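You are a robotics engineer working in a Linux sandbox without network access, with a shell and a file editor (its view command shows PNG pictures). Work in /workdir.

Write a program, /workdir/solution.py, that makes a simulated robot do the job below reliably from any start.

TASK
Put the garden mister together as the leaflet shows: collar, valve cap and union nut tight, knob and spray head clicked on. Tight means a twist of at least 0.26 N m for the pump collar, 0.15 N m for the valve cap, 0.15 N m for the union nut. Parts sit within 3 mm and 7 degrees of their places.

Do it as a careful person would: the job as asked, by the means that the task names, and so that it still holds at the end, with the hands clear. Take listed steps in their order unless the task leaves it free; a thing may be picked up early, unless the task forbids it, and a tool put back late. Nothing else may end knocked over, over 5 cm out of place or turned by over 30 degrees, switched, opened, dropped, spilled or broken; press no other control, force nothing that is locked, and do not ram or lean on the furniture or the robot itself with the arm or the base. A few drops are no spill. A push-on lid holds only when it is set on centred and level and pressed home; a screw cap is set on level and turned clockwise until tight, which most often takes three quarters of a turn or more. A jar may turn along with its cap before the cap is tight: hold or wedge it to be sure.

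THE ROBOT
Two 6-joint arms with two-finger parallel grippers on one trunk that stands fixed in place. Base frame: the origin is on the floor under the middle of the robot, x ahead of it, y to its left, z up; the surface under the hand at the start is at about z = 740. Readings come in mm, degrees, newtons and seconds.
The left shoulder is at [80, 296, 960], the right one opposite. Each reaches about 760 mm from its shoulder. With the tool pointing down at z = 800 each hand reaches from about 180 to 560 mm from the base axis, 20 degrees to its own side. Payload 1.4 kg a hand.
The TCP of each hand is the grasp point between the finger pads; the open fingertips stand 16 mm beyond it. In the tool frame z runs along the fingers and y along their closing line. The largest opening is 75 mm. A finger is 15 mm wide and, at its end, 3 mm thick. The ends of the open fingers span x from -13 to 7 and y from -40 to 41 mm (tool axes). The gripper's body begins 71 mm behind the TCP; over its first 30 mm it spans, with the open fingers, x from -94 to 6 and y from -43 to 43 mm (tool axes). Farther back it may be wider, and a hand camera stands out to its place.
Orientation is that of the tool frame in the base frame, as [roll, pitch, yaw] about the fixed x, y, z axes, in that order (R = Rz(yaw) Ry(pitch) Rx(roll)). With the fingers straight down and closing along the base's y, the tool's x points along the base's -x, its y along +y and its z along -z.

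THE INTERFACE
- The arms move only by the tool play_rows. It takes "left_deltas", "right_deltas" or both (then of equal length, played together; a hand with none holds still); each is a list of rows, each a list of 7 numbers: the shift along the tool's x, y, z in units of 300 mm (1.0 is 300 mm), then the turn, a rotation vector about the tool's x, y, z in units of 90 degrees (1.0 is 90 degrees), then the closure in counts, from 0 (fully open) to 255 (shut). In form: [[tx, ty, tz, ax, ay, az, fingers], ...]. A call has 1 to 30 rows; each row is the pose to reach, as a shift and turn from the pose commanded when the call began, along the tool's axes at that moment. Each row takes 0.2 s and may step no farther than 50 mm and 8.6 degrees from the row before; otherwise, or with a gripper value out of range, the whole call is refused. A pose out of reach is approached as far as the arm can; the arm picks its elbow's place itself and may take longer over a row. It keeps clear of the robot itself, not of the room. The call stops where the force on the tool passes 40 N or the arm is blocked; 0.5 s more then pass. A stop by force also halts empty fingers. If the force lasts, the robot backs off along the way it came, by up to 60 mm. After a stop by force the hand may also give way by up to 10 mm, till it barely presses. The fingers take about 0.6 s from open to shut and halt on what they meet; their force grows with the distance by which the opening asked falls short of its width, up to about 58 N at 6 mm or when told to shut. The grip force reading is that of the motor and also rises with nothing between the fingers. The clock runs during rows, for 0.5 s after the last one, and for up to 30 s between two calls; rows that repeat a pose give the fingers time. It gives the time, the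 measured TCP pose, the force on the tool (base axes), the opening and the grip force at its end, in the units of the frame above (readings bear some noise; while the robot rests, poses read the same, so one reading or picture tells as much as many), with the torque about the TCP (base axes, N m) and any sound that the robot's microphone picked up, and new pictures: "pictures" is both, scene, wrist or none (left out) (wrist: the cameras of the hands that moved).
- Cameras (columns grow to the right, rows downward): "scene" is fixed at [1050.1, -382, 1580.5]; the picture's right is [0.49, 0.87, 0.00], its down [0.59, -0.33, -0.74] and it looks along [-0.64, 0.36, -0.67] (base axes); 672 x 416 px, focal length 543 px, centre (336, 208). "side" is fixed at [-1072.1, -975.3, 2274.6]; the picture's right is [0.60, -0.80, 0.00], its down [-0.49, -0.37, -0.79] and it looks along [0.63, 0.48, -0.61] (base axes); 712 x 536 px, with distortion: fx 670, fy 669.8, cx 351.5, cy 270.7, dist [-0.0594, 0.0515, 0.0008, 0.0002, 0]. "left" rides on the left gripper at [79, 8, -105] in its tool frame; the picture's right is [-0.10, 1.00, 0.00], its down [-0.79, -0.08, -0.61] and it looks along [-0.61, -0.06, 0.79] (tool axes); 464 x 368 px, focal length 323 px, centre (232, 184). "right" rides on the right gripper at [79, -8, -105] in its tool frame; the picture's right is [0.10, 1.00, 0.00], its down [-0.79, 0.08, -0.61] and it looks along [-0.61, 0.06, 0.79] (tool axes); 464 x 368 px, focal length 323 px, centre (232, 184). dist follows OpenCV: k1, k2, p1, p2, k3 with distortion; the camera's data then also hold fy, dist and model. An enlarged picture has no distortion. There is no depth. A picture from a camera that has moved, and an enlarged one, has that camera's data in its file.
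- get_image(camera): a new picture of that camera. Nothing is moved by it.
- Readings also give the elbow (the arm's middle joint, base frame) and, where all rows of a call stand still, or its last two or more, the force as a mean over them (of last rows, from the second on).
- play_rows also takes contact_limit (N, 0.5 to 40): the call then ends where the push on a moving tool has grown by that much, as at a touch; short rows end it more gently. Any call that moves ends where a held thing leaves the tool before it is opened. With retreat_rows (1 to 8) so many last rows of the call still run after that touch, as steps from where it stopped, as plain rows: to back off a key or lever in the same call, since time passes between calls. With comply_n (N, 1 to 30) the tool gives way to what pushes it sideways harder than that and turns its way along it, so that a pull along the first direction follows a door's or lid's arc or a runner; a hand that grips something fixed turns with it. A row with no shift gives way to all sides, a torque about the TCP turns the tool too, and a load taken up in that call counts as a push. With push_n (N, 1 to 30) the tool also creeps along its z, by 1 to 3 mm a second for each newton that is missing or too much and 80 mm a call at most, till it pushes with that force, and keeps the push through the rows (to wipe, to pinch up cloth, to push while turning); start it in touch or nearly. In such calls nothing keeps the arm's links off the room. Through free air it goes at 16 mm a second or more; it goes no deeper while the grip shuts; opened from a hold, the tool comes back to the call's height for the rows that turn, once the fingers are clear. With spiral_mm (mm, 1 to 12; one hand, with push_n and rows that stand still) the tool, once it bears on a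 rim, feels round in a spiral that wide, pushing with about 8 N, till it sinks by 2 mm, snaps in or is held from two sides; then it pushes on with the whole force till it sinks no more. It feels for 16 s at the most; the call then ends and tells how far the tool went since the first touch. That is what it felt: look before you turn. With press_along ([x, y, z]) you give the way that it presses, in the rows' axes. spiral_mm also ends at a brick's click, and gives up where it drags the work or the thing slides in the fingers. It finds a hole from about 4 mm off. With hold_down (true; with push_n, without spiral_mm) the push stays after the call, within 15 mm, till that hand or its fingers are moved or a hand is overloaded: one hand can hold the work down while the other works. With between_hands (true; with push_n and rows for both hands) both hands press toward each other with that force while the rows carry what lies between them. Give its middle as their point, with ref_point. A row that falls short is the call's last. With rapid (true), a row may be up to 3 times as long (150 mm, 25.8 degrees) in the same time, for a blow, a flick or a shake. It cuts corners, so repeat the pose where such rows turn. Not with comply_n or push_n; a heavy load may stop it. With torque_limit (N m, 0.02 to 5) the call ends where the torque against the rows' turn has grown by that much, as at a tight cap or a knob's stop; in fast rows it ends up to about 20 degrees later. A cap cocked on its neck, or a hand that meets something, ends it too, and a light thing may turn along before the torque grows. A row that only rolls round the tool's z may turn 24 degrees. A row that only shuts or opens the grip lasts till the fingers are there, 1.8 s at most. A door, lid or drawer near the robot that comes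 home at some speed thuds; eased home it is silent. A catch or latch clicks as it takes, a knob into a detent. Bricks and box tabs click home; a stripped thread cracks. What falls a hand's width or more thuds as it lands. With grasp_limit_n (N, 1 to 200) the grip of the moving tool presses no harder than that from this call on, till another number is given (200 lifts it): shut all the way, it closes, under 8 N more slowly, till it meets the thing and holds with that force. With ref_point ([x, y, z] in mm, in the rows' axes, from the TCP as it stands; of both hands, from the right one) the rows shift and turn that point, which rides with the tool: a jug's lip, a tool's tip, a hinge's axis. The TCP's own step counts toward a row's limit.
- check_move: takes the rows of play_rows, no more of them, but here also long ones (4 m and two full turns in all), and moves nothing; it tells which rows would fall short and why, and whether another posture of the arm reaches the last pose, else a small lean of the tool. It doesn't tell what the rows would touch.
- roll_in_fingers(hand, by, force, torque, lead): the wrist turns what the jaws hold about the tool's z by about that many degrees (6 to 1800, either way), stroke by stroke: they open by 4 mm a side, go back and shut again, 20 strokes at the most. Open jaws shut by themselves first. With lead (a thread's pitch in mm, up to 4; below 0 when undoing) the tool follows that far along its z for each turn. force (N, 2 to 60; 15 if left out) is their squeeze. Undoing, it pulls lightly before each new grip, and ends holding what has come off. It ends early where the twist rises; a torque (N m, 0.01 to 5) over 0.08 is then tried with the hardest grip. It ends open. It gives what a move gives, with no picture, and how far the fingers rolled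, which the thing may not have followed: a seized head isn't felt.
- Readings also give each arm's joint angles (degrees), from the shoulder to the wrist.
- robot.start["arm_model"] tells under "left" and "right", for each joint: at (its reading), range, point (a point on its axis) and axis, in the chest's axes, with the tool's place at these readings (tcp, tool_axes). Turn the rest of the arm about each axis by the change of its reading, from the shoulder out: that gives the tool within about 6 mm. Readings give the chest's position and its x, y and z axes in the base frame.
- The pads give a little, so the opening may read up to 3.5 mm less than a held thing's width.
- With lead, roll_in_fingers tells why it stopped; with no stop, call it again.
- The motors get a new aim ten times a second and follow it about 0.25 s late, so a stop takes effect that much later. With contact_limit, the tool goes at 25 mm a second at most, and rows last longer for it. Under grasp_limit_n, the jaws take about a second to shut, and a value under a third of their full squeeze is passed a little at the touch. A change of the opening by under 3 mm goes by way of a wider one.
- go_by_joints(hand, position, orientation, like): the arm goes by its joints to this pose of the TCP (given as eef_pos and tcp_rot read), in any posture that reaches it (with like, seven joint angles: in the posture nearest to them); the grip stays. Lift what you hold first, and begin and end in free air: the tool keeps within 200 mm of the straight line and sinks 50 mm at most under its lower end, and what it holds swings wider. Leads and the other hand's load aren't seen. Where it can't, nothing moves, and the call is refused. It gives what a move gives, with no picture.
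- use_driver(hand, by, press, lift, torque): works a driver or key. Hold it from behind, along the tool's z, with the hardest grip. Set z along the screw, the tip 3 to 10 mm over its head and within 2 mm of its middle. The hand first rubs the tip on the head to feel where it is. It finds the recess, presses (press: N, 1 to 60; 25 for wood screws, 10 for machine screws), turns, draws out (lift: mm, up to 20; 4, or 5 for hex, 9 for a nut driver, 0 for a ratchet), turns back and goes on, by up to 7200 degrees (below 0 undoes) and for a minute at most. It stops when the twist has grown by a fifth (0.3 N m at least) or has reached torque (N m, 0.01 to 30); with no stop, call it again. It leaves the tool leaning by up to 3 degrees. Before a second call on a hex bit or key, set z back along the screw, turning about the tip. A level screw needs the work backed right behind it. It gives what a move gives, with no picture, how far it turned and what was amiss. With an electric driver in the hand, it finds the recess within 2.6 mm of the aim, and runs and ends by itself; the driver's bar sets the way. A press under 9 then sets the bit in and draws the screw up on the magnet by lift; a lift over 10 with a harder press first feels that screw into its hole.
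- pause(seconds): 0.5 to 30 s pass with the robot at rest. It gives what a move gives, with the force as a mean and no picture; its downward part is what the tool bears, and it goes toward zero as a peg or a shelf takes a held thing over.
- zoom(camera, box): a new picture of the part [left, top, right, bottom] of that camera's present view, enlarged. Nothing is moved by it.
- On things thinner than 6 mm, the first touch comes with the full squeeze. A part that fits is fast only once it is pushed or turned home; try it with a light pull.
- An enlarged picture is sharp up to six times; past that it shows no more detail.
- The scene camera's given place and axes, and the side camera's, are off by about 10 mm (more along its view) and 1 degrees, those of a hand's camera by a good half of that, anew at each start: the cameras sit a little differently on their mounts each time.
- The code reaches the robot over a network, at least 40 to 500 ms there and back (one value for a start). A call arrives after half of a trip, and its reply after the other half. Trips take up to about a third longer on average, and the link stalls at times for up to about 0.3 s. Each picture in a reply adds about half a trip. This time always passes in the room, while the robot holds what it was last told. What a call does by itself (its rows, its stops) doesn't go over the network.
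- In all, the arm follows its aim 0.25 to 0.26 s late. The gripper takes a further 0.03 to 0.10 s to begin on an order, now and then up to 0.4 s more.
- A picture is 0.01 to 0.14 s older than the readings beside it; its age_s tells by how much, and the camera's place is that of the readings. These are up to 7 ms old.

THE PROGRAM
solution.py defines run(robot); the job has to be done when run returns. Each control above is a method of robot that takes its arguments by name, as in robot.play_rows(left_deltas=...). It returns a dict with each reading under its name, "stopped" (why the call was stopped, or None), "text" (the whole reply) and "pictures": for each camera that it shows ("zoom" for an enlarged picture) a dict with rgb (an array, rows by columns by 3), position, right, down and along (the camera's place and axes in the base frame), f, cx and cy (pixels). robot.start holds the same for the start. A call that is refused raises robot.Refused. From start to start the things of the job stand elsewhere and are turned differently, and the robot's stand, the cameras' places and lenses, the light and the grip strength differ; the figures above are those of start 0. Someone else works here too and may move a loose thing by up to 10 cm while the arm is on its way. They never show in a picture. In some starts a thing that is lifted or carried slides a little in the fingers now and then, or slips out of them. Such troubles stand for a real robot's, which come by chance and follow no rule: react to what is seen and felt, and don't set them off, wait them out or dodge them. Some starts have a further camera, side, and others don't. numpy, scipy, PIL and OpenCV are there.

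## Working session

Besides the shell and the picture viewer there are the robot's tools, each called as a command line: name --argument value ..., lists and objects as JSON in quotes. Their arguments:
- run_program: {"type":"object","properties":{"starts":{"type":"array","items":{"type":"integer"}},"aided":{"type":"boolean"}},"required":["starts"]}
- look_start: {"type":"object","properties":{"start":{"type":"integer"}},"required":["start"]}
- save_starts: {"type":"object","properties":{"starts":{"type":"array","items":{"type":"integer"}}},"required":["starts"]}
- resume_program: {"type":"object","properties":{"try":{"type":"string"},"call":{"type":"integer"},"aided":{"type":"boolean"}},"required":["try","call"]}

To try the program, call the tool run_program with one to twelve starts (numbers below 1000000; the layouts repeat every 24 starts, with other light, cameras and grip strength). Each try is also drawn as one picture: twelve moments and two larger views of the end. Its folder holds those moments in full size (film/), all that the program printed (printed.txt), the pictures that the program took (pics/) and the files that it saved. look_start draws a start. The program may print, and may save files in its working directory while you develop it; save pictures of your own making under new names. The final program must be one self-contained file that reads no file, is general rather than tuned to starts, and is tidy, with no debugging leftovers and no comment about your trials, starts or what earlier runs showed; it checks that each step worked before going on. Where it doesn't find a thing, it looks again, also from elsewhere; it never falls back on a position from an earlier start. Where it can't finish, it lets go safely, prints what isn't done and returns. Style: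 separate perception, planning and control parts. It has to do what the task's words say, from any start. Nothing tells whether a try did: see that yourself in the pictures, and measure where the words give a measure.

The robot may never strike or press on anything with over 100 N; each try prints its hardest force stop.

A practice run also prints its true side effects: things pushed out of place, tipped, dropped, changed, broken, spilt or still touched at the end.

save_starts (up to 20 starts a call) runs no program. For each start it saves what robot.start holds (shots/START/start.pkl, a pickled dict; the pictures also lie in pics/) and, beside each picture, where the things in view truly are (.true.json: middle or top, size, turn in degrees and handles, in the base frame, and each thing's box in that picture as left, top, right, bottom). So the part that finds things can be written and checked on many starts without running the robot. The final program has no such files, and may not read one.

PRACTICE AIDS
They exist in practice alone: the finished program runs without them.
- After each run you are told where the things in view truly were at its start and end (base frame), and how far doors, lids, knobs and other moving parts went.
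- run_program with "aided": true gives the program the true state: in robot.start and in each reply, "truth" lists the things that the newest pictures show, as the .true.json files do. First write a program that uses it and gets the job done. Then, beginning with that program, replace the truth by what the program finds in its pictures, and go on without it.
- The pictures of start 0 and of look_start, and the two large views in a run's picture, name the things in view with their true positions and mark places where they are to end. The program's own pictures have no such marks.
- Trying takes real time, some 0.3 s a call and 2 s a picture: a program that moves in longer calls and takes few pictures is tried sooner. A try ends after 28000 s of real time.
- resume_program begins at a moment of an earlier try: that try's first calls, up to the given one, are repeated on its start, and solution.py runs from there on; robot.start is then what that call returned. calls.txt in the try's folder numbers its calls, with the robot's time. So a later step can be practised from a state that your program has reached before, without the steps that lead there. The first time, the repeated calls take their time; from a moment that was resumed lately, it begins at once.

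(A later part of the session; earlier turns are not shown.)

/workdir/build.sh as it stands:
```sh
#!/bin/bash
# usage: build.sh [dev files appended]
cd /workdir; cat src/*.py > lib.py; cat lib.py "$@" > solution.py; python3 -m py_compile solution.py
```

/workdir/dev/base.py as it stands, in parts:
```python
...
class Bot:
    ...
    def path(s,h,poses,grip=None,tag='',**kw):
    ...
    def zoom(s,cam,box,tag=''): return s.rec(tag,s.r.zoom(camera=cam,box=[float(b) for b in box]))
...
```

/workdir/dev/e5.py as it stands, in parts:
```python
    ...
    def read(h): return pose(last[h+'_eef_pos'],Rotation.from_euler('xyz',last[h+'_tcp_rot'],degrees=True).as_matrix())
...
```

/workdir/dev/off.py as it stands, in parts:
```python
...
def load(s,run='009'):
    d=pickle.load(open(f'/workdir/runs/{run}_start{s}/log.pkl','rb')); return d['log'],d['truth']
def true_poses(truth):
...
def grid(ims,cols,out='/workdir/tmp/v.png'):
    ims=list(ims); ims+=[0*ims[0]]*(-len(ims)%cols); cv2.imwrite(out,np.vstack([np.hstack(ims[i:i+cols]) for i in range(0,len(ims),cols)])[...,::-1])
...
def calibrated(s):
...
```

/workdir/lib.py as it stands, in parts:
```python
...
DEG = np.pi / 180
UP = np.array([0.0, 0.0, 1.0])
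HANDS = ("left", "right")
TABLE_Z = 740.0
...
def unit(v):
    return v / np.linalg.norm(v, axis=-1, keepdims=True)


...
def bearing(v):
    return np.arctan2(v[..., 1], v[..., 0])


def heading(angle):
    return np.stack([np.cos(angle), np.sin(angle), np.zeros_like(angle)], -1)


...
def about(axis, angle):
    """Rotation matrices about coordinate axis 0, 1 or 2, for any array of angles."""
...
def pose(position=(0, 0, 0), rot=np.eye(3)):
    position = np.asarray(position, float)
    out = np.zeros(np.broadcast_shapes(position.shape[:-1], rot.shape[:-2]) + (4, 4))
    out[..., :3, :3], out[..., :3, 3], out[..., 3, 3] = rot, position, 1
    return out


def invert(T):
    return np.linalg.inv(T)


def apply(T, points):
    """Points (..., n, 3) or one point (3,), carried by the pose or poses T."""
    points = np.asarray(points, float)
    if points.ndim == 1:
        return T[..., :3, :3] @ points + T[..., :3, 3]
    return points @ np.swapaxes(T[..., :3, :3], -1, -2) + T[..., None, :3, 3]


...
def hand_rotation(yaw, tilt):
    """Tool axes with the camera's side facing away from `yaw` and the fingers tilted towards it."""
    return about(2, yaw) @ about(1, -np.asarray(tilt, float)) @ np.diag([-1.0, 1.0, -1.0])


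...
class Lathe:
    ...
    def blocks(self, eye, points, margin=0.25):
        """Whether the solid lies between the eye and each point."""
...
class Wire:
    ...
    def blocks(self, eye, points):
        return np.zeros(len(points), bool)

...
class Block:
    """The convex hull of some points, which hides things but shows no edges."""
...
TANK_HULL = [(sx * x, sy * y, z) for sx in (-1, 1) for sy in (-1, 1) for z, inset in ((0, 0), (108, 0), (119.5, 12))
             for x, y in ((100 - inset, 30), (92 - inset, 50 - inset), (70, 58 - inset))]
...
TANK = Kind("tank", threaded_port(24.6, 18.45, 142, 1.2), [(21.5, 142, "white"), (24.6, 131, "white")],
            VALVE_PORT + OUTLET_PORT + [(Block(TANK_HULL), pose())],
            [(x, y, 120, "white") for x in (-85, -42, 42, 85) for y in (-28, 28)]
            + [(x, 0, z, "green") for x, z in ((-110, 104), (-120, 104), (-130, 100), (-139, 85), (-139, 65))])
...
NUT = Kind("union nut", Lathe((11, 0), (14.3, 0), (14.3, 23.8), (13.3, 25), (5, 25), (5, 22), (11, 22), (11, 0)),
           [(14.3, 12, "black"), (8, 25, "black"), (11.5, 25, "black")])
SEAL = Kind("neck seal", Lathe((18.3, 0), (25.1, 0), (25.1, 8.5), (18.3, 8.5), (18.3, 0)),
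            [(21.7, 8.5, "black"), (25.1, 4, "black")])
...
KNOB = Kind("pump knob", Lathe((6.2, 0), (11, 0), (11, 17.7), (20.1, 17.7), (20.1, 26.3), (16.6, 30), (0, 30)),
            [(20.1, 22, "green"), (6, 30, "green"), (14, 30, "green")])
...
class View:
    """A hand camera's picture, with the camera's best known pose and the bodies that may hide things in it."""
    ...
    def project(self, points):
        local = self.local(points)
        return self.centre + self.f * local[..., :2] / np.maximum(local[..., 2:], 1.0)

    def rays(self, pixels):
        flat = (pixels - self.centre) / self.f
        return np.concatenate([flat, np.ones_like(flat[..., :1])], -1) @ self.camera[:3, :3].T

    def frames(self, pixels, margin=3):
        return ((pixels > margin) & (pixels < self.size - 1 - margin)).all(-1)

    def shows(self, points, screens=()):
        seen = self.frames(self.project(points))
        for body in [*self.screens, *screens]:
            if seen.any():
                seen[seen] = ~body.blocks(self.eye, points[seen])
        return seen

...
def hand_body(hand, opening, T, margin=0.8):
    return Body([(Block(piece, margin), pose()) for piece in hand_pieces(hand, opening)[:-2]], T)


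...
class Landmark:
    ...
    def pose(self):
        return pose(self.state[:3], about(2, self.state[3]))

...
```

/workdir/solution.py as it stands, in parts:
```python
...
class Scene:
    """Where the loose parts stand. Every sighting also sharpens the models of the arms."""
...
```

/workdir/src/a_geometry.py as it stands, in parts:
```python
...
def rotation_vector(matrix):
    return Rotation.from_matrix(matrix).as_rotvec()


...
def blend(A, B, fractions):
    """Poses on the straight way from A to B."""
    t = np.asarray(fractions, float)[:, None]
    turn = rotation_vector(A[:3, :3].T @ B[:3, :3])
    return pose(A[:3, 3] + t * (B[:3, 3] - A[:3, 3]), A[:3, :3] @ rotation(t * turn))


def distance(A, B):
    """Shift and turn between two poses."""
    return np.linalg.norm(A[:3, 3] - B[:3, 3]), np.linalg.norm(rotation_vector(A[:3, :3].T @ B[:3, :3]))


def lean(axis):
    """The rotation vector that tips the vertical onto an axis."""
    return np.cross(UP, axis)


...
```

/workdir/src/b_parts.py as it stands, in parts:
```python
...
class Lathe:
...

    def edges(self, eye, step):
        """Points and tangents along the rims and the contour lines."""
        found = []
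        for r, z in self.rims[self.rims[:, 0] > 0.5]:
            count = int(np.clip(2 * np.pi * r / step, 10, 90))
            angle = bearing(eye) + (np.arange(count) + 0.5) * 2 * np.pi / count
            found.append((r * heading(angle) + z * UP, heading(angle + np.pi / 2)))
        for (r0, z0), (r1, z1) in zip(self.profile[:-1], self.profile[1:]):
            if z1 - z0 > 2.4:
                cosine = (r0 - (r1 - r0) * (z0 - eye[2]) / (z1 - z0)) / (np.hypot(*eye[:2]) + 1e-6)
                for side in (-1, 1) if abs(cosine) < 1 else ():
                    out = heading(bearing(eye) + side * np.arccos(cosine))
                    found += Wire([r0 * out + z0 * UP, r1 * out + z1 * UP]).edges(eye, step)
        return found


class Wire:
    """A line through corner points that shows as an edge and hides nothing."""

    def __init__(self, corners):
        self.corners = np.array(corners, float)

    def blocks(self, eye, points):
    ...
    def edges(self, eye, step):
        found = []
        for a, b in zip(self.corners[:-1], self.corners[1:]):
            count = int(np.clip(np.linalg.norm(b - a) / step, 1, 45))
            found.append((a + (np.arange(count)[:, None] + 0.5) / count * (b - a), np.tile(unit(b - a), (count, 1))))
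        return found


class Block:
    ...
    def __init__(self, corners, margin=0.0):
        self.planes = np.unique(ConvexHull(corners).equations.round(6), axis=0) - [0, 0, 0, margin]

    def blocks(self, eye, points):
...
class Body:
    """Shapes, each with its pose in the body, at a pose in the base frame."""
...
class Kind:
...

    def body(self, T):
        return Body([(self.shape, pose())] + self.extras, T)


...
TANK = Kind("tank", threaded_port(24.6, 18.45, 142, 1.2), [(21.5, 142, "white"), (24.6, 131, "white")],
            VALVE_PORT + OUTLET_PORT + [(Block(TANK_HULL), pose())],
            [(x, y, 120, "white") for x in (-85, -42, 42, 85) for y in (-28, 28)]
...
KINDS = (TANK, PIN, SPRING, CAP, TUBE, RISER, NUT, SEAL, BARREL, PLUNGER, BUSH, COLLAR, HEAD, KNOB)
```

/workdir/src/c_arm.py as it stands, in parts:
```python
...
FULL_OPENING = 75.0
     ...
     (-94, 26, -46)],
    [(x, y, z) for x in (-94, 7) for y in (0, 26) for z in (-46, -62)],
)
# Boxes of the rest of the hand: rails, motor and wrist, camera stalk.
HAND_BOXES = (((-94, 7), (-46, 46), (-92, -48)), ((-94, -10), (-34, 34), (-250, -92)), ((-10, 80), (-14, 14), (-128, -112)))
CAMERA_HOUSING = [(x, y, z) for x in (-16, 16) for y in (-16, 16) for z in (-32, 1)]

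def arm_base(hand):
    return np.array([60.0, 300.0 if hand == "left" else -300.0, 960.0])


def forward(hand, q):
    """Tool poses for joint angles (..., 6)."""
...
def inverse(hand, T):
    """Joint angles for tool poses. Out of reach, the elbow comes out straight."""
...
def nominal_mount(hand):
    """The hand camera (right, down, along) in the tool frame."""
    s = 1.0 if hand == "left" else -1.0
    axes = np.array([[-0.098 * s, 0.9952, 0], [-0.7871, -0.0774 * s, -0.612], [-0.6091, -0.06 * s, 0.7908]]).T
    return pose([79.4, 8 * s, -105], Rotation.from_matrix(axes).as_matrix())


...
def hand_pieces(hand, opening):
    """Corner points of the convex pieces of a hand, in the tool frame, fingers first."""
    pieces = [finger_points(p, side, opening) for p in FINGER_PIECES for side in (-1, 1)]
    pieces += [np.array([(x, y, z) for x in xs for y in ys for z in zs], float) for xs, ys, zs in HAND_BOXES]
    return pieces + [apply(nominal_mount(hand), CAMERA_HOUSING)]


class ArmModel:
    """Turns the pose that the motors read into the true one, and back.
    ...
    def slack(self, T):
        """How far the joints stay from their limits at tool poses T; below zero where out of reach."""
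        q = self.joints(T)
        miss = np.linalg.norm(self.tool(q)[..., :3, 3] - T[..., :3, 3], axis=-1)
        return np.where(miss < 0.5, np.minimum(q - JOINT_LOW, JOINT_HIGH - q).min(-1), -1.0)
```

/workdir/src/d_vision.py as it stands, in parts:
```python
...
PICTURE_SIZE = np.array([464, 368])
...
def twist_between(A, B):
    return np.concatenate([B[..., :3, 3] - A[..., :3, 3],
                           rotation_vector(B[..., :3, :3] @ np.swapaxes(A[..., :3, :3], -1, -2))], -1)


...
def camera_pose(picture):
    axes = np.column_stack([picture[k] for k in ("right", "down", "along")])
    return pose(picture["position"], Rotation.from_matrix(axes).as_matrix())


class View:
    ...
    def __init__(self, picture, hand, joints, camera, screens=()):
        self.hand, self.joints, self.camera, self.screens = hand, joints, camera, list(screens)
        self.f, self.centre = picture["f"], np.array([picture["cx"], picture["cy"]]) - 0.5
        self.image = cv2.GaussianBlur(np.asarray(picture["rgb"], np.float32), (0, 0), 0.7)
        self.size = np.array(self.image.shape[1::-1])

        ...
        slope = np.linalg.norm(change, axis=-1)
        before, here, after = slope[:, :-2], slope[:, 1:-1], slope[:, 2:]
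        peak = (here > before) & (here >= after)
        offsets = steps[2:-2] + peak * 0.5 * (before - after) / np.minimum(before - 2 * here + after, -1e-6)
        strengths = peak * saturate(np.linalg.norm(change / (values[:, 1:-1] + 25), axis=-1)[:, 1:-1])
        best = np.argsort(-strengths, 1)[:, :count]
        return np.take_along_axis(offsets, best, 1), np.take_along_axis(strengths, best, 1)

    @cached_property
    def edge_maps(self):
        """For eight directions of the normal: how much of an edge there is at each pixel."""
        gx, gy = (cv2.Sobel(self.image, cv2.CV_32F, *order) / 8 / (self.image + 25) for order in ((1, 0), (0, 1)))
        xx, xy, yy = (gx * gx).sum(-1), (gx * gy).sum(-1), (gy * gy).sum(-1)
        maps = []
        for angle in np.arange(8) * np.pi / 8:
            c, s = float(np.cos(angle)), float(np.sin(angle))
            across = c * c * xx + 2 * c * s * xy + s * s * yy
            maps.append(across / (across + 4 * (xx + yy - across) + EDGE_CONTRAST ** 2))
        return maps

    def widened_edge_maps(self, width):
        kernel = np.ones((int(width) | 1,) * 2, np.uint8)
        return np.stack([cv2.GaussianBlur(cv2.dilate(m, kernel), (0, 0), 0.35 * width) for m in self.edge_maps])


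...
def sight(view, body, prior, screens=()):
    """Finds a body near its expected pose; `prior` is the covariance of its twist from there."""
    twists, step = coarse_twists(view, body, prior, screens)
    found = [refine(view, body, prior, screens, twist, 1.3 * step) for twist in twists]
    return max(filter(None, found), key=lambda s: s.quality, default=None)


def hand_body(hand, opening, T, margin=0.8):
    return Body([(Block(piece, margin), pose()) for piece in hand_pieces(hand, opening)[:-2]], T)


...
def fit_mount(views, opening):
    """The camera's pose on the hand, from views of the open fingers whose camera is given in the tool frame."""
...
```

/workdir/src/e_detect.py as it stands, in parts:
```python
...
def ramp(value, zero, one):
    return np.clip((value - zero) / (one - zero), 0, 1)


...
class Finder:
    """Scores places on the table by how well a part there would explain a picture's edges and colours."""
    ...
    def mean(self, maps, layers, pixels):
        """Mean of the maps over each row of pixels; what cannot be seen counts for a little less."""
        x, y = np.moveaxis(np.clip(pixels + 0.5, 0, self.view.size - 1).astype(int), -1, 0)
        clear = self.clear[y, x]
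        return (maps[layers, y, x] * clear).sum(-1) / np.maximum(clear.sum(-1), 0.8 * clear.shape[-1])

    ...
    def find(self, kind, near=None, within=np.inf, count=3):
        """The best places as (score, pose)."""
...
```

View /workdir/tmp/v.png

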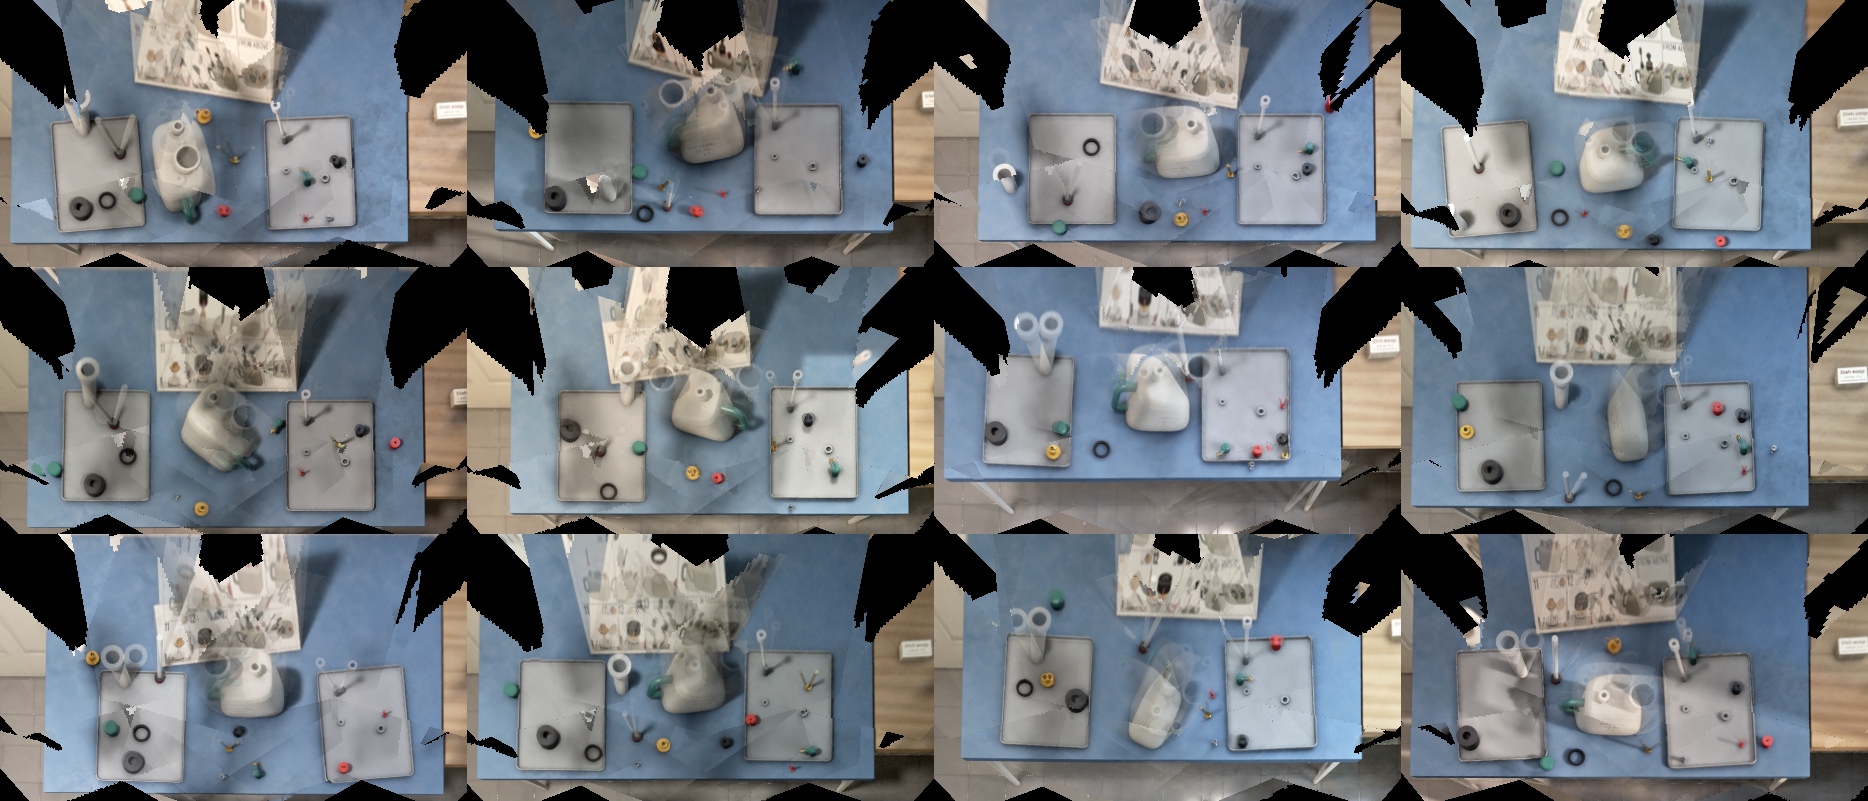

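```bash
cd /workdir
cat > tmp/t5.py <<'E'
sys=__import__('sys'); sys.path.insert(0,'/workdir/dev')
from off import *
import itertools
rng=np.random.default_rng(0)
TPs=[true_poses(load(s)[1]) for s in range(12)]
N=1500; P=np.c_[rng.uniform(270,800,N),rng.uniform(-590,590,N),np.full(N,742)]; lay=rng.integers(0,12,N); H=rng.choice([25,25,40,110],N)
ok=np.array([ (np.abs(apply(invert(TPs[l][TANK]),p)[:2]-[-20,0])>[145,85]).any() and not(p[0]>TPs[l][TANK][0,3]+170 and abs(p[1])<230) and np.hypot(p[0]-60,abs(p[1])-300)<750 for p,l in zip(P,lay)])
P,lay,H=P[ok],lay[ok],H[ok]; wt=np.where(P[:,0]>660,.4,1.)
hull=Block(TANK_HULL); C=[];M=[]
pic=dict(f=322.8,cx=232,cy=184,rgb=np.zeros((368,464,3),np.uint8)); v=View(pic,None,None,pose())
HB={(h,o):hand_body(h,o,pose(),4) for h in HANDS for o in(0,75)}
masks={}
for (h,o),b in HB.items():
    v.camera=nominal_mount(h); v.screens=[b]; px=np.stack(np.meshgrid(np.arange(0,464,2.),np.arange(0,368,2.)),-1).reshape(-1,2)
    masks[h,o]=cv2.erode(np.uint8(v.shows(v.eye+300*v.rays(px)).reshape(184,232)),np.ones((9,9)))
for az,r,z,tilt,dy in itertools.product(range(-60,46,15),(200,260,320,380,440,500),(960,1000,1050),(0,15,30),(-80,-55,-30,0,30,55,80)):
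    vis={0:[],75:[]}
    for h in HANDS:
        s=1 if h=='left' else -1; p=arm_base(h)+r*heading(np.array(s*az*DEG)); p[2]=z; T=pose(p,hand_rotation(s*(az+dy)*DEG,tilt*DEG))
        pts=apply(T,np.concatenate(hand_pieces(h,75)))
        if ArmModel(h).slack(T)<5*DEG or pts[:,0].max()>620 or pts[:,2].min()<935 or p[0]<230 or (s*pts[:,1]).min()<-60: break
        v.camera=T@nominal_mount(h); base=np.linalg.norm(P-v.eye,axis=1)<540; base&=unit(v.eye-P)[:,2]>.55
        for l in range(12):
            i=lay==l; Ti=invert(TPs[l][TANK]); base[i]&=~hull.blocks(apply(Ti,v.eye),apply(Ti,P[i]))
        for o in(0,75):
            w=base.copy()
            for X in(P,P+H[:,None]*UP):
                u=v.project(X); w&=v.frames(u,15); u=np.clip(u/2,0,[231,183]).astype(int); w&=masks[h,o][u[:,1],u[:,0]]>0
            vis[o].append(w)
    else:
        for o in(0,75): C.append((az,r,z,tilt,dy,o)); M.append(np.sum(vis[o],0))
M=np.array(M); print(M.shape); val=np.array([0,1,1.3,1.38]+[1.4]*40)
sel=[]
for n in range(11):
    sel.append(0)
    for rep in range(3 if n==5 else 1):
        for j in (range(len(sel)) if n==5 and rep else [len(sel)-1]):
            cnt=sum((M[i] for k,i in enumerate(sel) if k!=j),np.zeros(M.shape[1],int)); sel[j]=int((val[cnt+M]@wt).argmax())
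    cnt=M[sel].sum(0); print(n+1,C[sel[-1]],(wt@(cnt>0)/wt.sum()).round(3),(wt@(cnt>1)/wt.sum()).round(3))
print([C[i] for i in sel]); print('max',wt@(M.sum(0)>0)/wt.sum())
E
python3 tmp/t5.py
```

```text
(2492, 1228)
1 (30, 260, 960, 15, -55, 0) 0.419 0.0
2 (15, 380, 1000, 15, -30, 0) 0.666 0.117
3 (0, 320, 960, 15, 55, 0) 0.809 0.309
4 (0, 320, 960, 15, -55, 0) 0.882 0.508
5 (30, 200, 960, 15, -30, 0) 0.903 0.678
6 (0, 440, 1000, 15, -30, 0) 0.958 0.771
7 (-15, 440, 960, 15, -55, 0) 0.976 0.832
8 (15, 440, 1000, 15, 0, 0) 0.985 0.892
9 (45, 320, 1000, 15, -80, 75) 0.987 0.929
10 (0, 440, 1000, 15, 0, 0) 0.99 0.949
11 (0, 200, 1000, 15, 30, 0) 0.992 0.959
[(30, 260, 1000, 15, -55, 0), (15, 380, 960, 15, -30, 0), (0, 380, 960, 15, 80, 0), (0, 320, 960, 15, -55, 0), (30, 200, 960, 15, -30, 0), (0, 440, 1000, 15, -30, 0), (-15, 440, 960, 15, -55, 0), (15, 440, 1000, 15, 0, 0), (45, 320, 1000, 15, -80, 75), (0, 440, 1000, 15, 0, 0), (0, 200, 1000, 15, 30, 0)]
max 1.0
```

```bash
cd /workdir && cat >> src/e_detect.py <<'E'
TRAY_SIZE, TRAY_RIM_Z = np.array([330.0, 260.0]), 753.0
LEAFLET_WIDTH, LEAFLET_LENGTH, LEAFLET_LEAN = 420.0, 300.0, 30 * DEG


def find_furniture(finders, tank):
    """Poses of the two trays and of the leaflet's lower edge, from where the table's blue is covered."""
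    cell = 3.0
    x, y = np.meshgrid(np.arange(100, 1000, cell), np.arange(-780, 780, cell), indexing="ij")
    ground = np.stack([x, y, np.full_like(x, 747)], -1)
    covered = np.full(x.shape, np.nan)
    for finder in finders:
        view = finder.view
        pixels = view.project(ground).astype(np.float32)
        seen = (cv2.remap(finder.clear, pixels, None, cv2.INTER_NEAREST) > 0) & (unit(view.eye - ground)[..., 2] > 0.45)
        colour = np.log(cv2.remap(view.image, pixels, None, cv2.INTER_LINEAR) + 8)
        covered[seen] = np.fmin(covered, 2 * ramp(colour[..., 2] - colour[..., 0], 0.55, 0.25) - 1)[seen]
    covered = np.nan_to_num(covered).astype(np.float32)

    def best_place(half_size, allowed, open_back=False):
        found = []
        offsets = np.stack(np.meshgrid(*[np.arange(-85, 86) * cell] * 2, indexing="ij"), -1)
        for yaw in np.arange(-16, 17) * DEG:
            local = offsets @ about(2, yaw)[:2, :2]
            outside = (abs(local) - half_size).max(-1)
            kernel = -np.sign(outside) * (abs(outside) < 18) * (local[..., 0] < (0 if open_back else np.inf))
            scores = np.where(allowed, cv2.filter2D(covered, -1, np.float32(kernel), borderType=cv2.BORDER_CONSTANT), -1e9)
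            found.append((scores.max(), pose([x.flat[scores.argmax()], y.flat[scores.argmax()], TABLE_Z], about(2, yaw))))
        return max(found, key=lambda f: f[0])[1]

    trays = [best_place(TRAY_SIZE / 2, (side * (y - tank[1]) > 150) & (x < 700)) for side in (1, -1)]
    leaflet = best_place([50, LEAFLET_WIDTH / 2], (x > tank[0] + 130) & (abs(y - tank[1]) < 200), open_back=True)
    return trays, leaflet @ pose([-50, 0, 0])


E
./build.sh; cat > tmp/t6.py <<'E'
sys=__import__('sys'); sys.path.insert(0,'/workdir/dev')
from off import *
np.set_printoptions(suppress=True,linewidth=200)
ims=[]
for s in range(12):
    scene,V,F,TP,mis=calibrated(s); t=time.time(); trays,lf=find_furniture(F,scene.standing[TANK].state); t=time.time()-t
    off=np.mean([scene.standing[k].state[:2]-TP[k][:2,3] for k in(TANK,SEAL,KNOB,NUT)],0)
    tt=sorted([t for t in load(s)[1] if 'tray' in t['name']],key=lambda t:-t['centre'][1])
    best=[]
    for ln in range(5,70,3):
        a,b=np.meshgrid(np.arange(310,-10,-1.5),np.arange(230,-230,-1.5),indexing='ij'); P=apply(lf,np.stack([a*np.sin(ln*DEG),b,a*np.cos(ln*DEG)],-1)); I=[]
        for f in F:
            uv=f.view.project(P).astype(np.float32); g=np.log(cv2.remap(f.view.image,uv,None,cv2.INTER_LINEAR).mean(2)+8); g=cv2.GaussianBlur(g,(0,0),2)-cv2.GaussianBlur(g,(0,0),8); I.append(g*cv2.erode(cv2.remap(f.clear,uv,None,cv2.INTER_NEAREST),np.ones((15,15))))
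        I=np.array(I); best.append((((I.sum(0)**2).sum()-(I**2).sum())/(I**2).sum(),ln,I.sum(0)/np.maximum(1,(I!=0).sum(0))))
    b=max(best,key=lambda x:x[0]); ims.append(np.dstack([np.uint8(np.clip(128+400*b[2],0,255))]*3))
    print(s,[((T[:2,3]-off-t['centre'][:2]).round(0),round(bearing(T[:3,0])/DEG-t['yaw']-90)) for T,t in zip(trays,tt)],'leaflet',(lf[:2,3]-off).round(0),round(bearing(lf[:3,0])/DEG),'lean',b[1],round(b[0],2),'tank',TP[TANK][:2,3].round(),round(t,1))
grid(ims,4)
E
rm -f tmp/v.png; python3 tmp/t6.py
```

```text
0 [(array([ 1., -0.]), -1), (array([3., 3.]), 1)] leaflet [710.  91.] -9 lean 41 1.48 tank [460. 171.] 0.7
1 [(array([ 4., -1.]), -1), (array([1., 2.]), 1)] leaflet [766.  21.] -14 lean 41 0.54 tank [590. -26.] 0.7
2 [(array([3., 0.]), -1), (array([0., 3.]), 1)] leaflet [697.  -1.] -10 lean 38 1.2 tank [520. -55.] 0.7
3 [(array([5., 0.]), -1), (array([-0., -2.]), 1)] leaflet [717.  33.] -5 lean 38 0.79 tank [501.  69.] 0.7
4 [(array([1., 0.]), 0), (array([5., 2.]), 1)] leaflet [624.  21.] 0 lean 35 1.45 tank [475.  61.] 0.7
5 [(array([155., 350.]), 0), (array([-1., -0.]), 1)] leaflet [684.  53.] 7 lean 35 0.64 tank [559. -15.] 0.7
6 [(array([-0.,  1.]), 0), (array([3., 4.]), 1)] leaflet [802.  -5.] -4 lean 41 0.81 tank [568.  28.] 0.7
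7 [(array([ 4., -1.]), -1), (array([1., 3.]), 0)] leaflet [697.  87.] -1 lean 38 1.33 tank [508.  19.] 0.7
8 [(array([0., 0.]), -1), (array([0., 0.]), 0)] leaflet [621.  12.] 6 lean 38 1.04 tank [509. -49.] 0.7
9 [(array([ 3., -0.]), -1), (array([3., 3.]), 0)] leaflet [644. 119.] 1 lean 38 0.98 tank [531.  23.] 0.7
10 [(array([4., 2.]), -1), (array([ 3., -2.]), 1)] leaflet [741. -54.] -2 lean 32 0.9 tank [457.  39.] 0.7
11 [(array([3., 0.]), -1), (array([ 2., -1.]), 1)] leaflet [714.  84.] 6 lean 38 1.28 tank [454.  77.] 0.7
```

View /workdir/tmp/v.png

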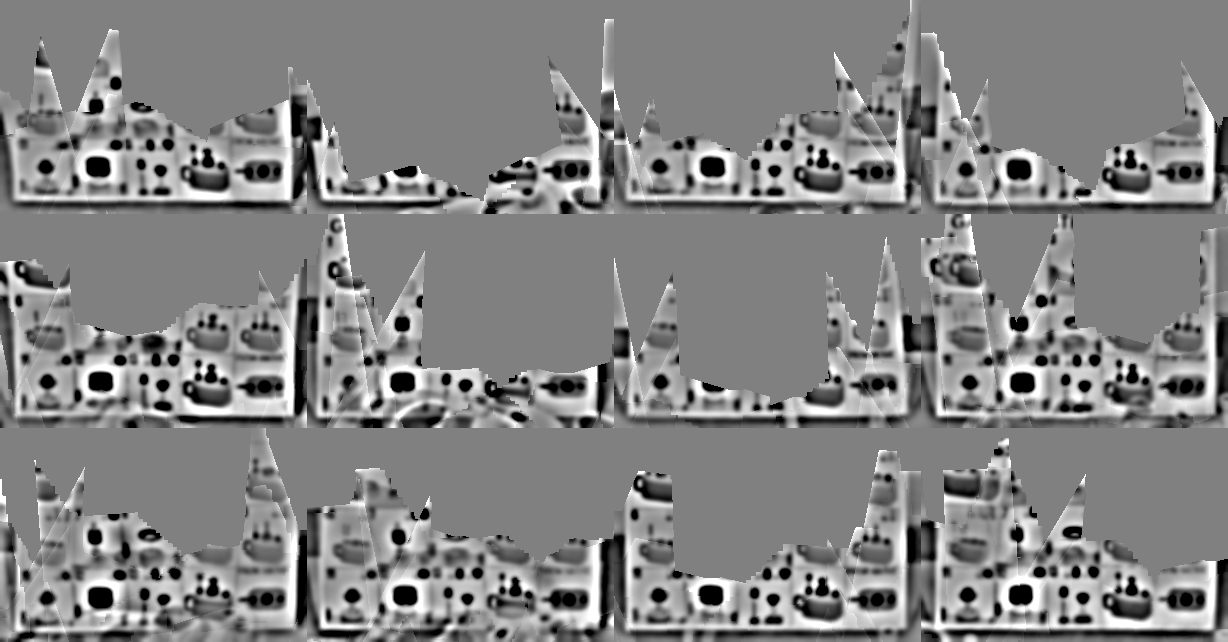

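```bash
cd /workdir && python3 - <<'E'
s=open('src/e_detect.py').read()
a=s.index("    covered = np.full(x.shape, np.nan)"); b=s.index("    def best_place")
s=s[:a]+'''    blueness = {hand: np.full(x.shape, np.nan) for hand in HANDS}
    for finder in finders:
        view = finder.view
        pixels = view.project(ground).astype(np.float32)
        seen = (cv2.remap(finder.clear, pixels, None, cv2.INTER_NEAREST) > 0) & (unit(view.eye - ground)[..., 2] > 0.45)
        colour = np.log(cv2.remap(view.image, pixels, None, cv2.INTER_LINEAR) + 8)
        blueness[view.hand][seen] = np.fmax(blueness[view.hand], colour[..., 2] - colour[..., 0])[seen]
    covered = np.fmin(*(2 * ramp(b - np.nanpercentile(b[(x > 330) & (abs(y) < 560)], 70), -0.15, -0.4) - 1
                        for b in blueness.values()))
    covered = np.nan_to_num(covered).astype(np.float32)

'''+s[b:]
s=s.replace("420.0, 300.0, 30 * DEG","420.0, 300.0, 38 * DEG")
open('src/e_detect.py','w').write(s)

s=open('src/b_parts.py').read()
s=s.replace('''        return found


class Wire:''','''        return found

    def surface(self, step):
        rings = [a + t * (b - a) for a, b in zip(self.profile[:-1], self.profile[1:])
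                 for t in np.arange(0, 1, min(1, step / np.linalg.norm(b - a)))]
        return np.concatenate([r * heading(np.arange(0, 2 * np.pi, step / max(r, 4))) + z * UP for r, z in rings])


class Wire:''')
s=s.replace('''        self.planes = np.unique(ConvexHull(corners).equations.round(6), axis=0) - [0, 0, 0, margin]
''','''        hull = ConvexHull(corners)
        self.planes = np.unique(hull.equations.round(5), axis=0) - [0, 0, 0, margin]
        self.triangles = hull.points[hull.simplices]
''')
s=s.replace('''    def edges(self, eye, step):
        return []
''','''    def edges(self, eye, step):
        return []

    def surface(self, step):
        u, v = np.meshgrid(*[np.linspace(0, 1, int(np.ptp(self.triangles, axis=1).max() / step) + 2)] * 2)
        return (np.stack([1 - u, u * v, u * (1 - v)], -1).reshape(-1, 3) @ self.triangles).reshape(-1, 3)
''')
s=s.replace('''    def body(self, T):
        return Body([(self.shape''','''    @cached_property
    def cloud(self):
        """Points all over the part's surface."""
        points = np.concatenate([apply(seat, shape.surface(5)) for shape, seat in self.body(pose()).pieces])
        cell = 9 if self.radius < np.ptp(points[:, 0]) / 6 else 4.5
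        return points[np.unique(np.round(points / cell), axis=0, return_index=True)[1]]

    def body(self, T):
        return Body([(self.shape''')
s=s.replace("+ [(Block(TANK_HULL), pose())],","+ [(Block(TANK_HULL), pose()), (Block(box((-149, -100), (-10, 10), (20, 114))), pose())],")
open('src/b_parts.py','w').write(s)
s=open('src/a_geometry.py').read()
s=s.replace('''def lean(axis)''','''def box(xs, ys, zs):
    return np.array([(x, y, z) for x in xs for y in ys for z in zs], float)


def lean(axis)''')
open('src/a_geometry.py','w').write(s)
s=open('src/c_arm.py').read()
s=s.replace("[(x, y, z) for x in (-94, 7) for y in (0, 26) for z in (-46, -62)]","box((-94, 7), (0, 26), (-46, -62))")
s=s.replace("CAMERA_HOUSING = [(x, y, z) for x in (-16, 16) for y in (-16, 16) for z in (-32, 1)]","CAMERA_HOUSING = box((-16, 16), (-16, 16), (-32, 1))")
s=s.replace("pieces += [np.array([(x, y, z) for x in xs for y in ys for z in zs], float) for xs, ys, zs in HAND_BOXES]\n    return pieces + [apply","return pieces + [box(*ranges) for ranges in HAND_BOXES] + [apply")
s=s.replace("(-92, -48)","(-92, -60)")
open('src/c_arm.py','w').write(s)
E
cat > src/k_control.py <<'E'
# ======================================================================================
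# Control: the link to the robot
# ======================================================================================


def read_pose(reply, hand):
    return pose(reply[f"{hand}_eef_pos"], Rotation.from_euler("xyz", reply[f"{hand}_tcp_rot"], degrees=True).as_matrix())


def eased(count):
    """Fractions of a way that start and end gently."""
    t = np.arange(1, count + 1) / count
    return 0.5 * t + 0.5 * t * t * (3 - 2 * t)


class Link:
    """Moves the arms in true poses and hands back pictures as views."""

    def __init__(self, robot, arms):
        self.robot, self.arms, self.reply = robot, arms, robot.start
        self.closure = dict.fromkeys(HANDS, 0.0)
        self.given_mount = {h: invert(read_pose(self.reply, h)) @ camera_pose(self.reply["pictures"][h]) for h in HANDS}

    def joints(self, hand):
        return inverse(hand, read_pose(self.reply, hand))

    def tool(self, hand):
        return self.arms[hand].tool(self.joints(hand))

    def opening(self, hand):
        return self.reply[f"{hand}_width"]

    def play(self, paths, **options):
        """Plays joint paths of equal length, given by hand. Returns whether they ran to their end."""
        options.setdefault("pictures", "none")
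        for first in range(0, len(next(iter(paths.values()))), 30):
            rows = {}
            for hand, path in paths.items():
                steps = invert(read_pose(self.reply, hand)) @ forward(hand, path[first:first + 30])
                rows[f"{hand}_deltas"] = np.column_stack([steps[:, :3, 3] / 300, rotation_vector(steps[:, :3, :3]) / (90 * DEG),
                                                          np.full(len(steps), self.closure[hand])]).tolist()
            self.reply = self.robot.play_rows(**rows, **options)
            if self.reply["stopped"]:
                return False
        return True

    def swing(self, routes, **options):
        """Goes by the joints through the stops of each hand's route."""
        paths = {}
        for hand, stops in routes.items():
            stops = np.array([self.joints(hand), *stops])
            fine = np.concatenate([np.linspace(a, b, 20) for a, b in zip(stops[:-1], stops[1:])])
            poses = forward(hand, fine)
            steps = twist_between(poses[:-1], poses[1:])
            effort = np.maximum(np.linalg.norm(steps[:, :3], axis=1) / 30, np.linalg.norm(steps[:, 3:], axis=1) / (5.5 * DEG))
            paths[hand] = fine, np.append(0, np.cumsum(np.maximum(effort, abs(np.diff(fine, axis=0)).max(1) / (6 * DEG))))
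        fractions = np.append(eased(int(max(effort[-1] for _, effort in paths.values())) + 2), 1)
        return self.play({hand: np.column_stack([np.interp(fractions * effort[-1], effort, column) for column in fine.T])
                          for hand, (fine, effort) in paths.items()}, **options)

    def slide(self, hand, goal, step=15.0, **options):
        """Goes to a pose in a straight line, by about `step` mm a row."""
        shift, turn = distance(self.tool(hand), goal)
        count = int(max(shift / step, turn / (4 * DEG))) + 1
        return self.play({hand: self.arms[hand].joints(blend(self.tool(hand), goal, np.append(eased(count), 1)))}, **options)

    def settle(self, hand, goal, tolerance=0.6):
        """Takes up what the soft joints fall short of a pose."""
        for _ in range(3):
            shift, turn = distance(self.tool(hand), goal)
            if shift + 60 * turn < tolerance or not self.slide(hand, goal):
                break

    def set_opening(self, hand, opening):
        """The opening for the rows that follow."""
        self.closure[hand] = float(255 * (1 - np.clip(opening / FULL_OPENING, 0, 1)))

    def grip(self, hand, opening, **options):
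        self.set_opening(hand, opening)
        self.play({hand: np.tile(self.joints(hand), (2, 1))}, **options)
        return self.opening(hand)

    def as_view(self, hand, picture):
        arm = self.arms[hand]
        joints = inverse(hand, camera_pose(picture) @ invert(self.given_mount[hand]))
        hands = [hand_body(h, self.opening(h), arm.tool(joints) if h == hand else self.tool(h)) for h in HANDS]
        return View(picture, hand, joints, arm.tool(joints) @ arm.mount, hands)

    def view(self, hand):
        return self.as_view(hand, self.robot.get_image(camera=hand)["pictures"][hand])

    def closeup(self, hand, points, margin):
        """An enlarged view of some points and `margin` mm around them, or None if they are out of sight."""
        lens = self.robot.start["pictures"][hand]
        local = apply(invert(self.tool(hand) @ self.arms[hand].mount), points)
        pixels = [lens["cx"], lens["cy"]] + lens["f"] * local[:, :2] / np.maximum(local[:, 2:], 1)
        pad = margin * lens["f"] / max(local[:, 2].min(), 50)
        low, high = np.maximum(pixels.min(0) - pad, 0), np.minimum(pixels.max(0) + pad, PICTURE_SIZE)
        if (high - low < 8).any():
            return None
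        size = PICTURE_SIZE * np.clip(((high - low) / PICTURE_SIZE).max(), 1 / 5.9, 0.99)
        corner = np.clip((low + high - size) / 2, 0, PICTURE_SIZE - size)
        reply = self.robot.zoom(camera=hand, box=np.append(corner, corner + size).tolist())
        return self.as_view(hand, reply["pictures"]["zoom"])


E
python3 - <<'E'
s=open('/workdir/src/d_vision.py').read()
s=s.replace('''def hand_body(hand, opening, T, margin=0.8):
    return Body([(Block(piece, margin), pose()) for piece in hand_pieces(hand, opening)[:-2]], T)
''','''@lru_cache(maxsize=200)
def hand_blocks(hand, opening):
    return [(Block(piece, 0.8), pose()) for piece in hand_pieces(hand, opening)[:-2]]


def hand_body(hand, opening, T):
    return Body(hand_blocks(hand, round(2 * opening) / 2), T)
''')
s=s.replace('''        self.image = cv2.GaussianBlur(np.asarray(picture["rgb"]''','''        self.picture = picture
        self.image = cv2.GaussianBlur(np.asarray(picture["rgb"]''')
open('/workdir/src/d_vision.py','w').write(s)
E
cat > dev/e6.py <<'E'
import pickle
SURVEY=((30,200,960,-30),(30,260,1000,-55),(15,380,960,-30),(0,440,1000,-30),(0,320,960,-55),(0,380,960,80),(15,440,1000,0))
def survey_pose(hand,az,r,z,turn):
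    s=1 if hand=='left' else -1; p=arm_base(hand)+r*heading(s*az*DEG); p[2]=z
    return pose(p,hand_rotation(s*(az+turn)*DEG,15*DEG))
def run(robot):
    scene=Scene(); link=Link(robot,scene.arms); log=[]
    first={h:[robot.start['pictures'][h]] for h in HANDS}
    for i,sp in enumerate(SURVEY):
        ok=link.swing({h:[scene.arms[h].joints(survey_pose(h,*sp))] for h in HANDS})
        if not ok or 'reach' in link.reply['text']: print(i,link.reply['stopped'],[l for l in link.reply['text'].split('\n') if 'reach' in l])
        for h in HANDS:
            v=link.view(h)
            if i==0:
                scene.arms[h].mount=fit_mount([View(p,h,None,link.given_mount[h]) for p in first[h]+[v.picture]],link.opening(h)); v=link.as_view(h,v.picture); link.set_opening(h,3)
            f=Finder(v); e=dict(h=h,q=v.joints,pic=v.picture,tools={g:(link.joints(g),link.opening(g)) for g in HANDS},zooms=[]); log.append(e)
            c=sorted([(sc,k.name,T) for k in KINDS for sc,T in f.find(k,count=2) if sc>(.55 if k.marks else .4)],key=lambda x:-x[0])
            for sc,n,T in c[:11]:
                k=[k for k in KINDS if k.name==n][0]
                pts=k.cloud if k is not TANK else k.cloud[k.cloud[:,2]>125]
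                z=link.closeup(h,apply(T,pts),8); e['zooms'].append((sc,n,T,z.picture,z.joints))
    pickle.dump(dict(log=log,truth=robot.start['truth'],mounts={h:a.mount for h,a in scene.arms.items()}),open('log.pkl','wb'))
E
./build.sh dev/e6.py; sed -i 's/for s in range(12):/for s in (0,1,5,6):/; s/range(5,70,3)/[38]/' tmp/t6.py; python3 tmp/t6.py; python3 - <<'E'
from solution import *
print([(k.name,len(k.cloud)) for k in KINDS])
for sp in SURVEY+((-15,440,960,-55),(45,320,1000,-80),(0,200,1000,30),(0,440,1000,0)):
    T=survey_pose('left',*sp); P=apply(T,np.concatenate(hand_pieces('left',3))); print(sp,P.min(0).round(),P.max(0).round(),(inverse('left',T)/DEG).round())
E
```

```text
0 [(array([-2.,  0.]), -1), (array([3., 3.]), 1)] leaflet [713.  92.] -9 lean 38 1.88 tank [460. 171.] 0.8
1 [(array([ 4., -1.]), -1), (array([-2.,  2.]), 1)] leaflet [769.  21.] -14 lean 38 0.8 tank [590. -26.] 0.8
5 [(array([-1.,  2.]), -1), (array([-1., -0.]), 1)] leaflet [684.  58.] 8 lean 38 0.69 tank [559. -15.] 0.8
6 [(array([-1.,  1.]), 0), (array([2., 4.]), 1)] leaflet [805.  -3.] -6 lean 38 0.74 tank [568.  28.] 0.8
[('tank', 1694), ('valve pin', 50), ('valve spring', 35), ('valve cap', 186), ('dip tube', 161), ('riser pipe', 119), ('union nut', 202), ('neck seal', 187), ('pump barrel', 961), ('pump plunger', 312), ('guide bush', 178), ('pump collar', 519), ('spray head', 148), ('pump knob', 215)]
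(30, 200, 960, -30) [ 93. 354. 942.] [ 315.  446. 1226.] [ 30. -20. 125.  62.  -7. -29.]
(30, 260, 1000, -55) [156. 357. 982.] [ 373.  513. 1266.] [ 30.  -5. 104.  73. -12. -54.]
(15, 380, 960, -30) [290. 334. 942.] [ 512.  460. 1226.] [ 15.  20.  85.  62.  -7. -29.]
(0, 440, 1000, -30) [376. 223. 982.] [ 588.  392. 1266.] [  0.  38.  48.  81.  -7. -29.]
(0, 320, 960, -55) [296. 212. 942.] [ 461.  428. 1226.] [  0.   8.  99.  64. -12. -54.]
(0, 380, 960, 80) [389. 161. 942.] [ 498.  385. 1226.] [-0. 23. 80. 74. 15. 80.]
(15, 440, 1000, 0) [345. 362. 982.] [ 570.  478. 1266.] [15. 37. 50. 78. -0. -0.]
(-15, 440, 960, -55) [431. 100. 942.] [ 554.  324. 1226.] [-15.  37.  59.  75. -12. -54.]
(45, 320, 1000, -80) [169. 445. 982.] [ 374.  627. 1266.] [ 45.  10.  88.  79. -15. -80.]
(0, 200, 1000, 30) [128. 226. 982.] [ 348.  377. 1266.] [ -0. -19. 115.  71.   7.  29.]
(0, 440, 1000, 0) [360. 254. 982.] [ 582.  346. 1266.] [ 0. 37. 50. 78.  0. -0.]
```

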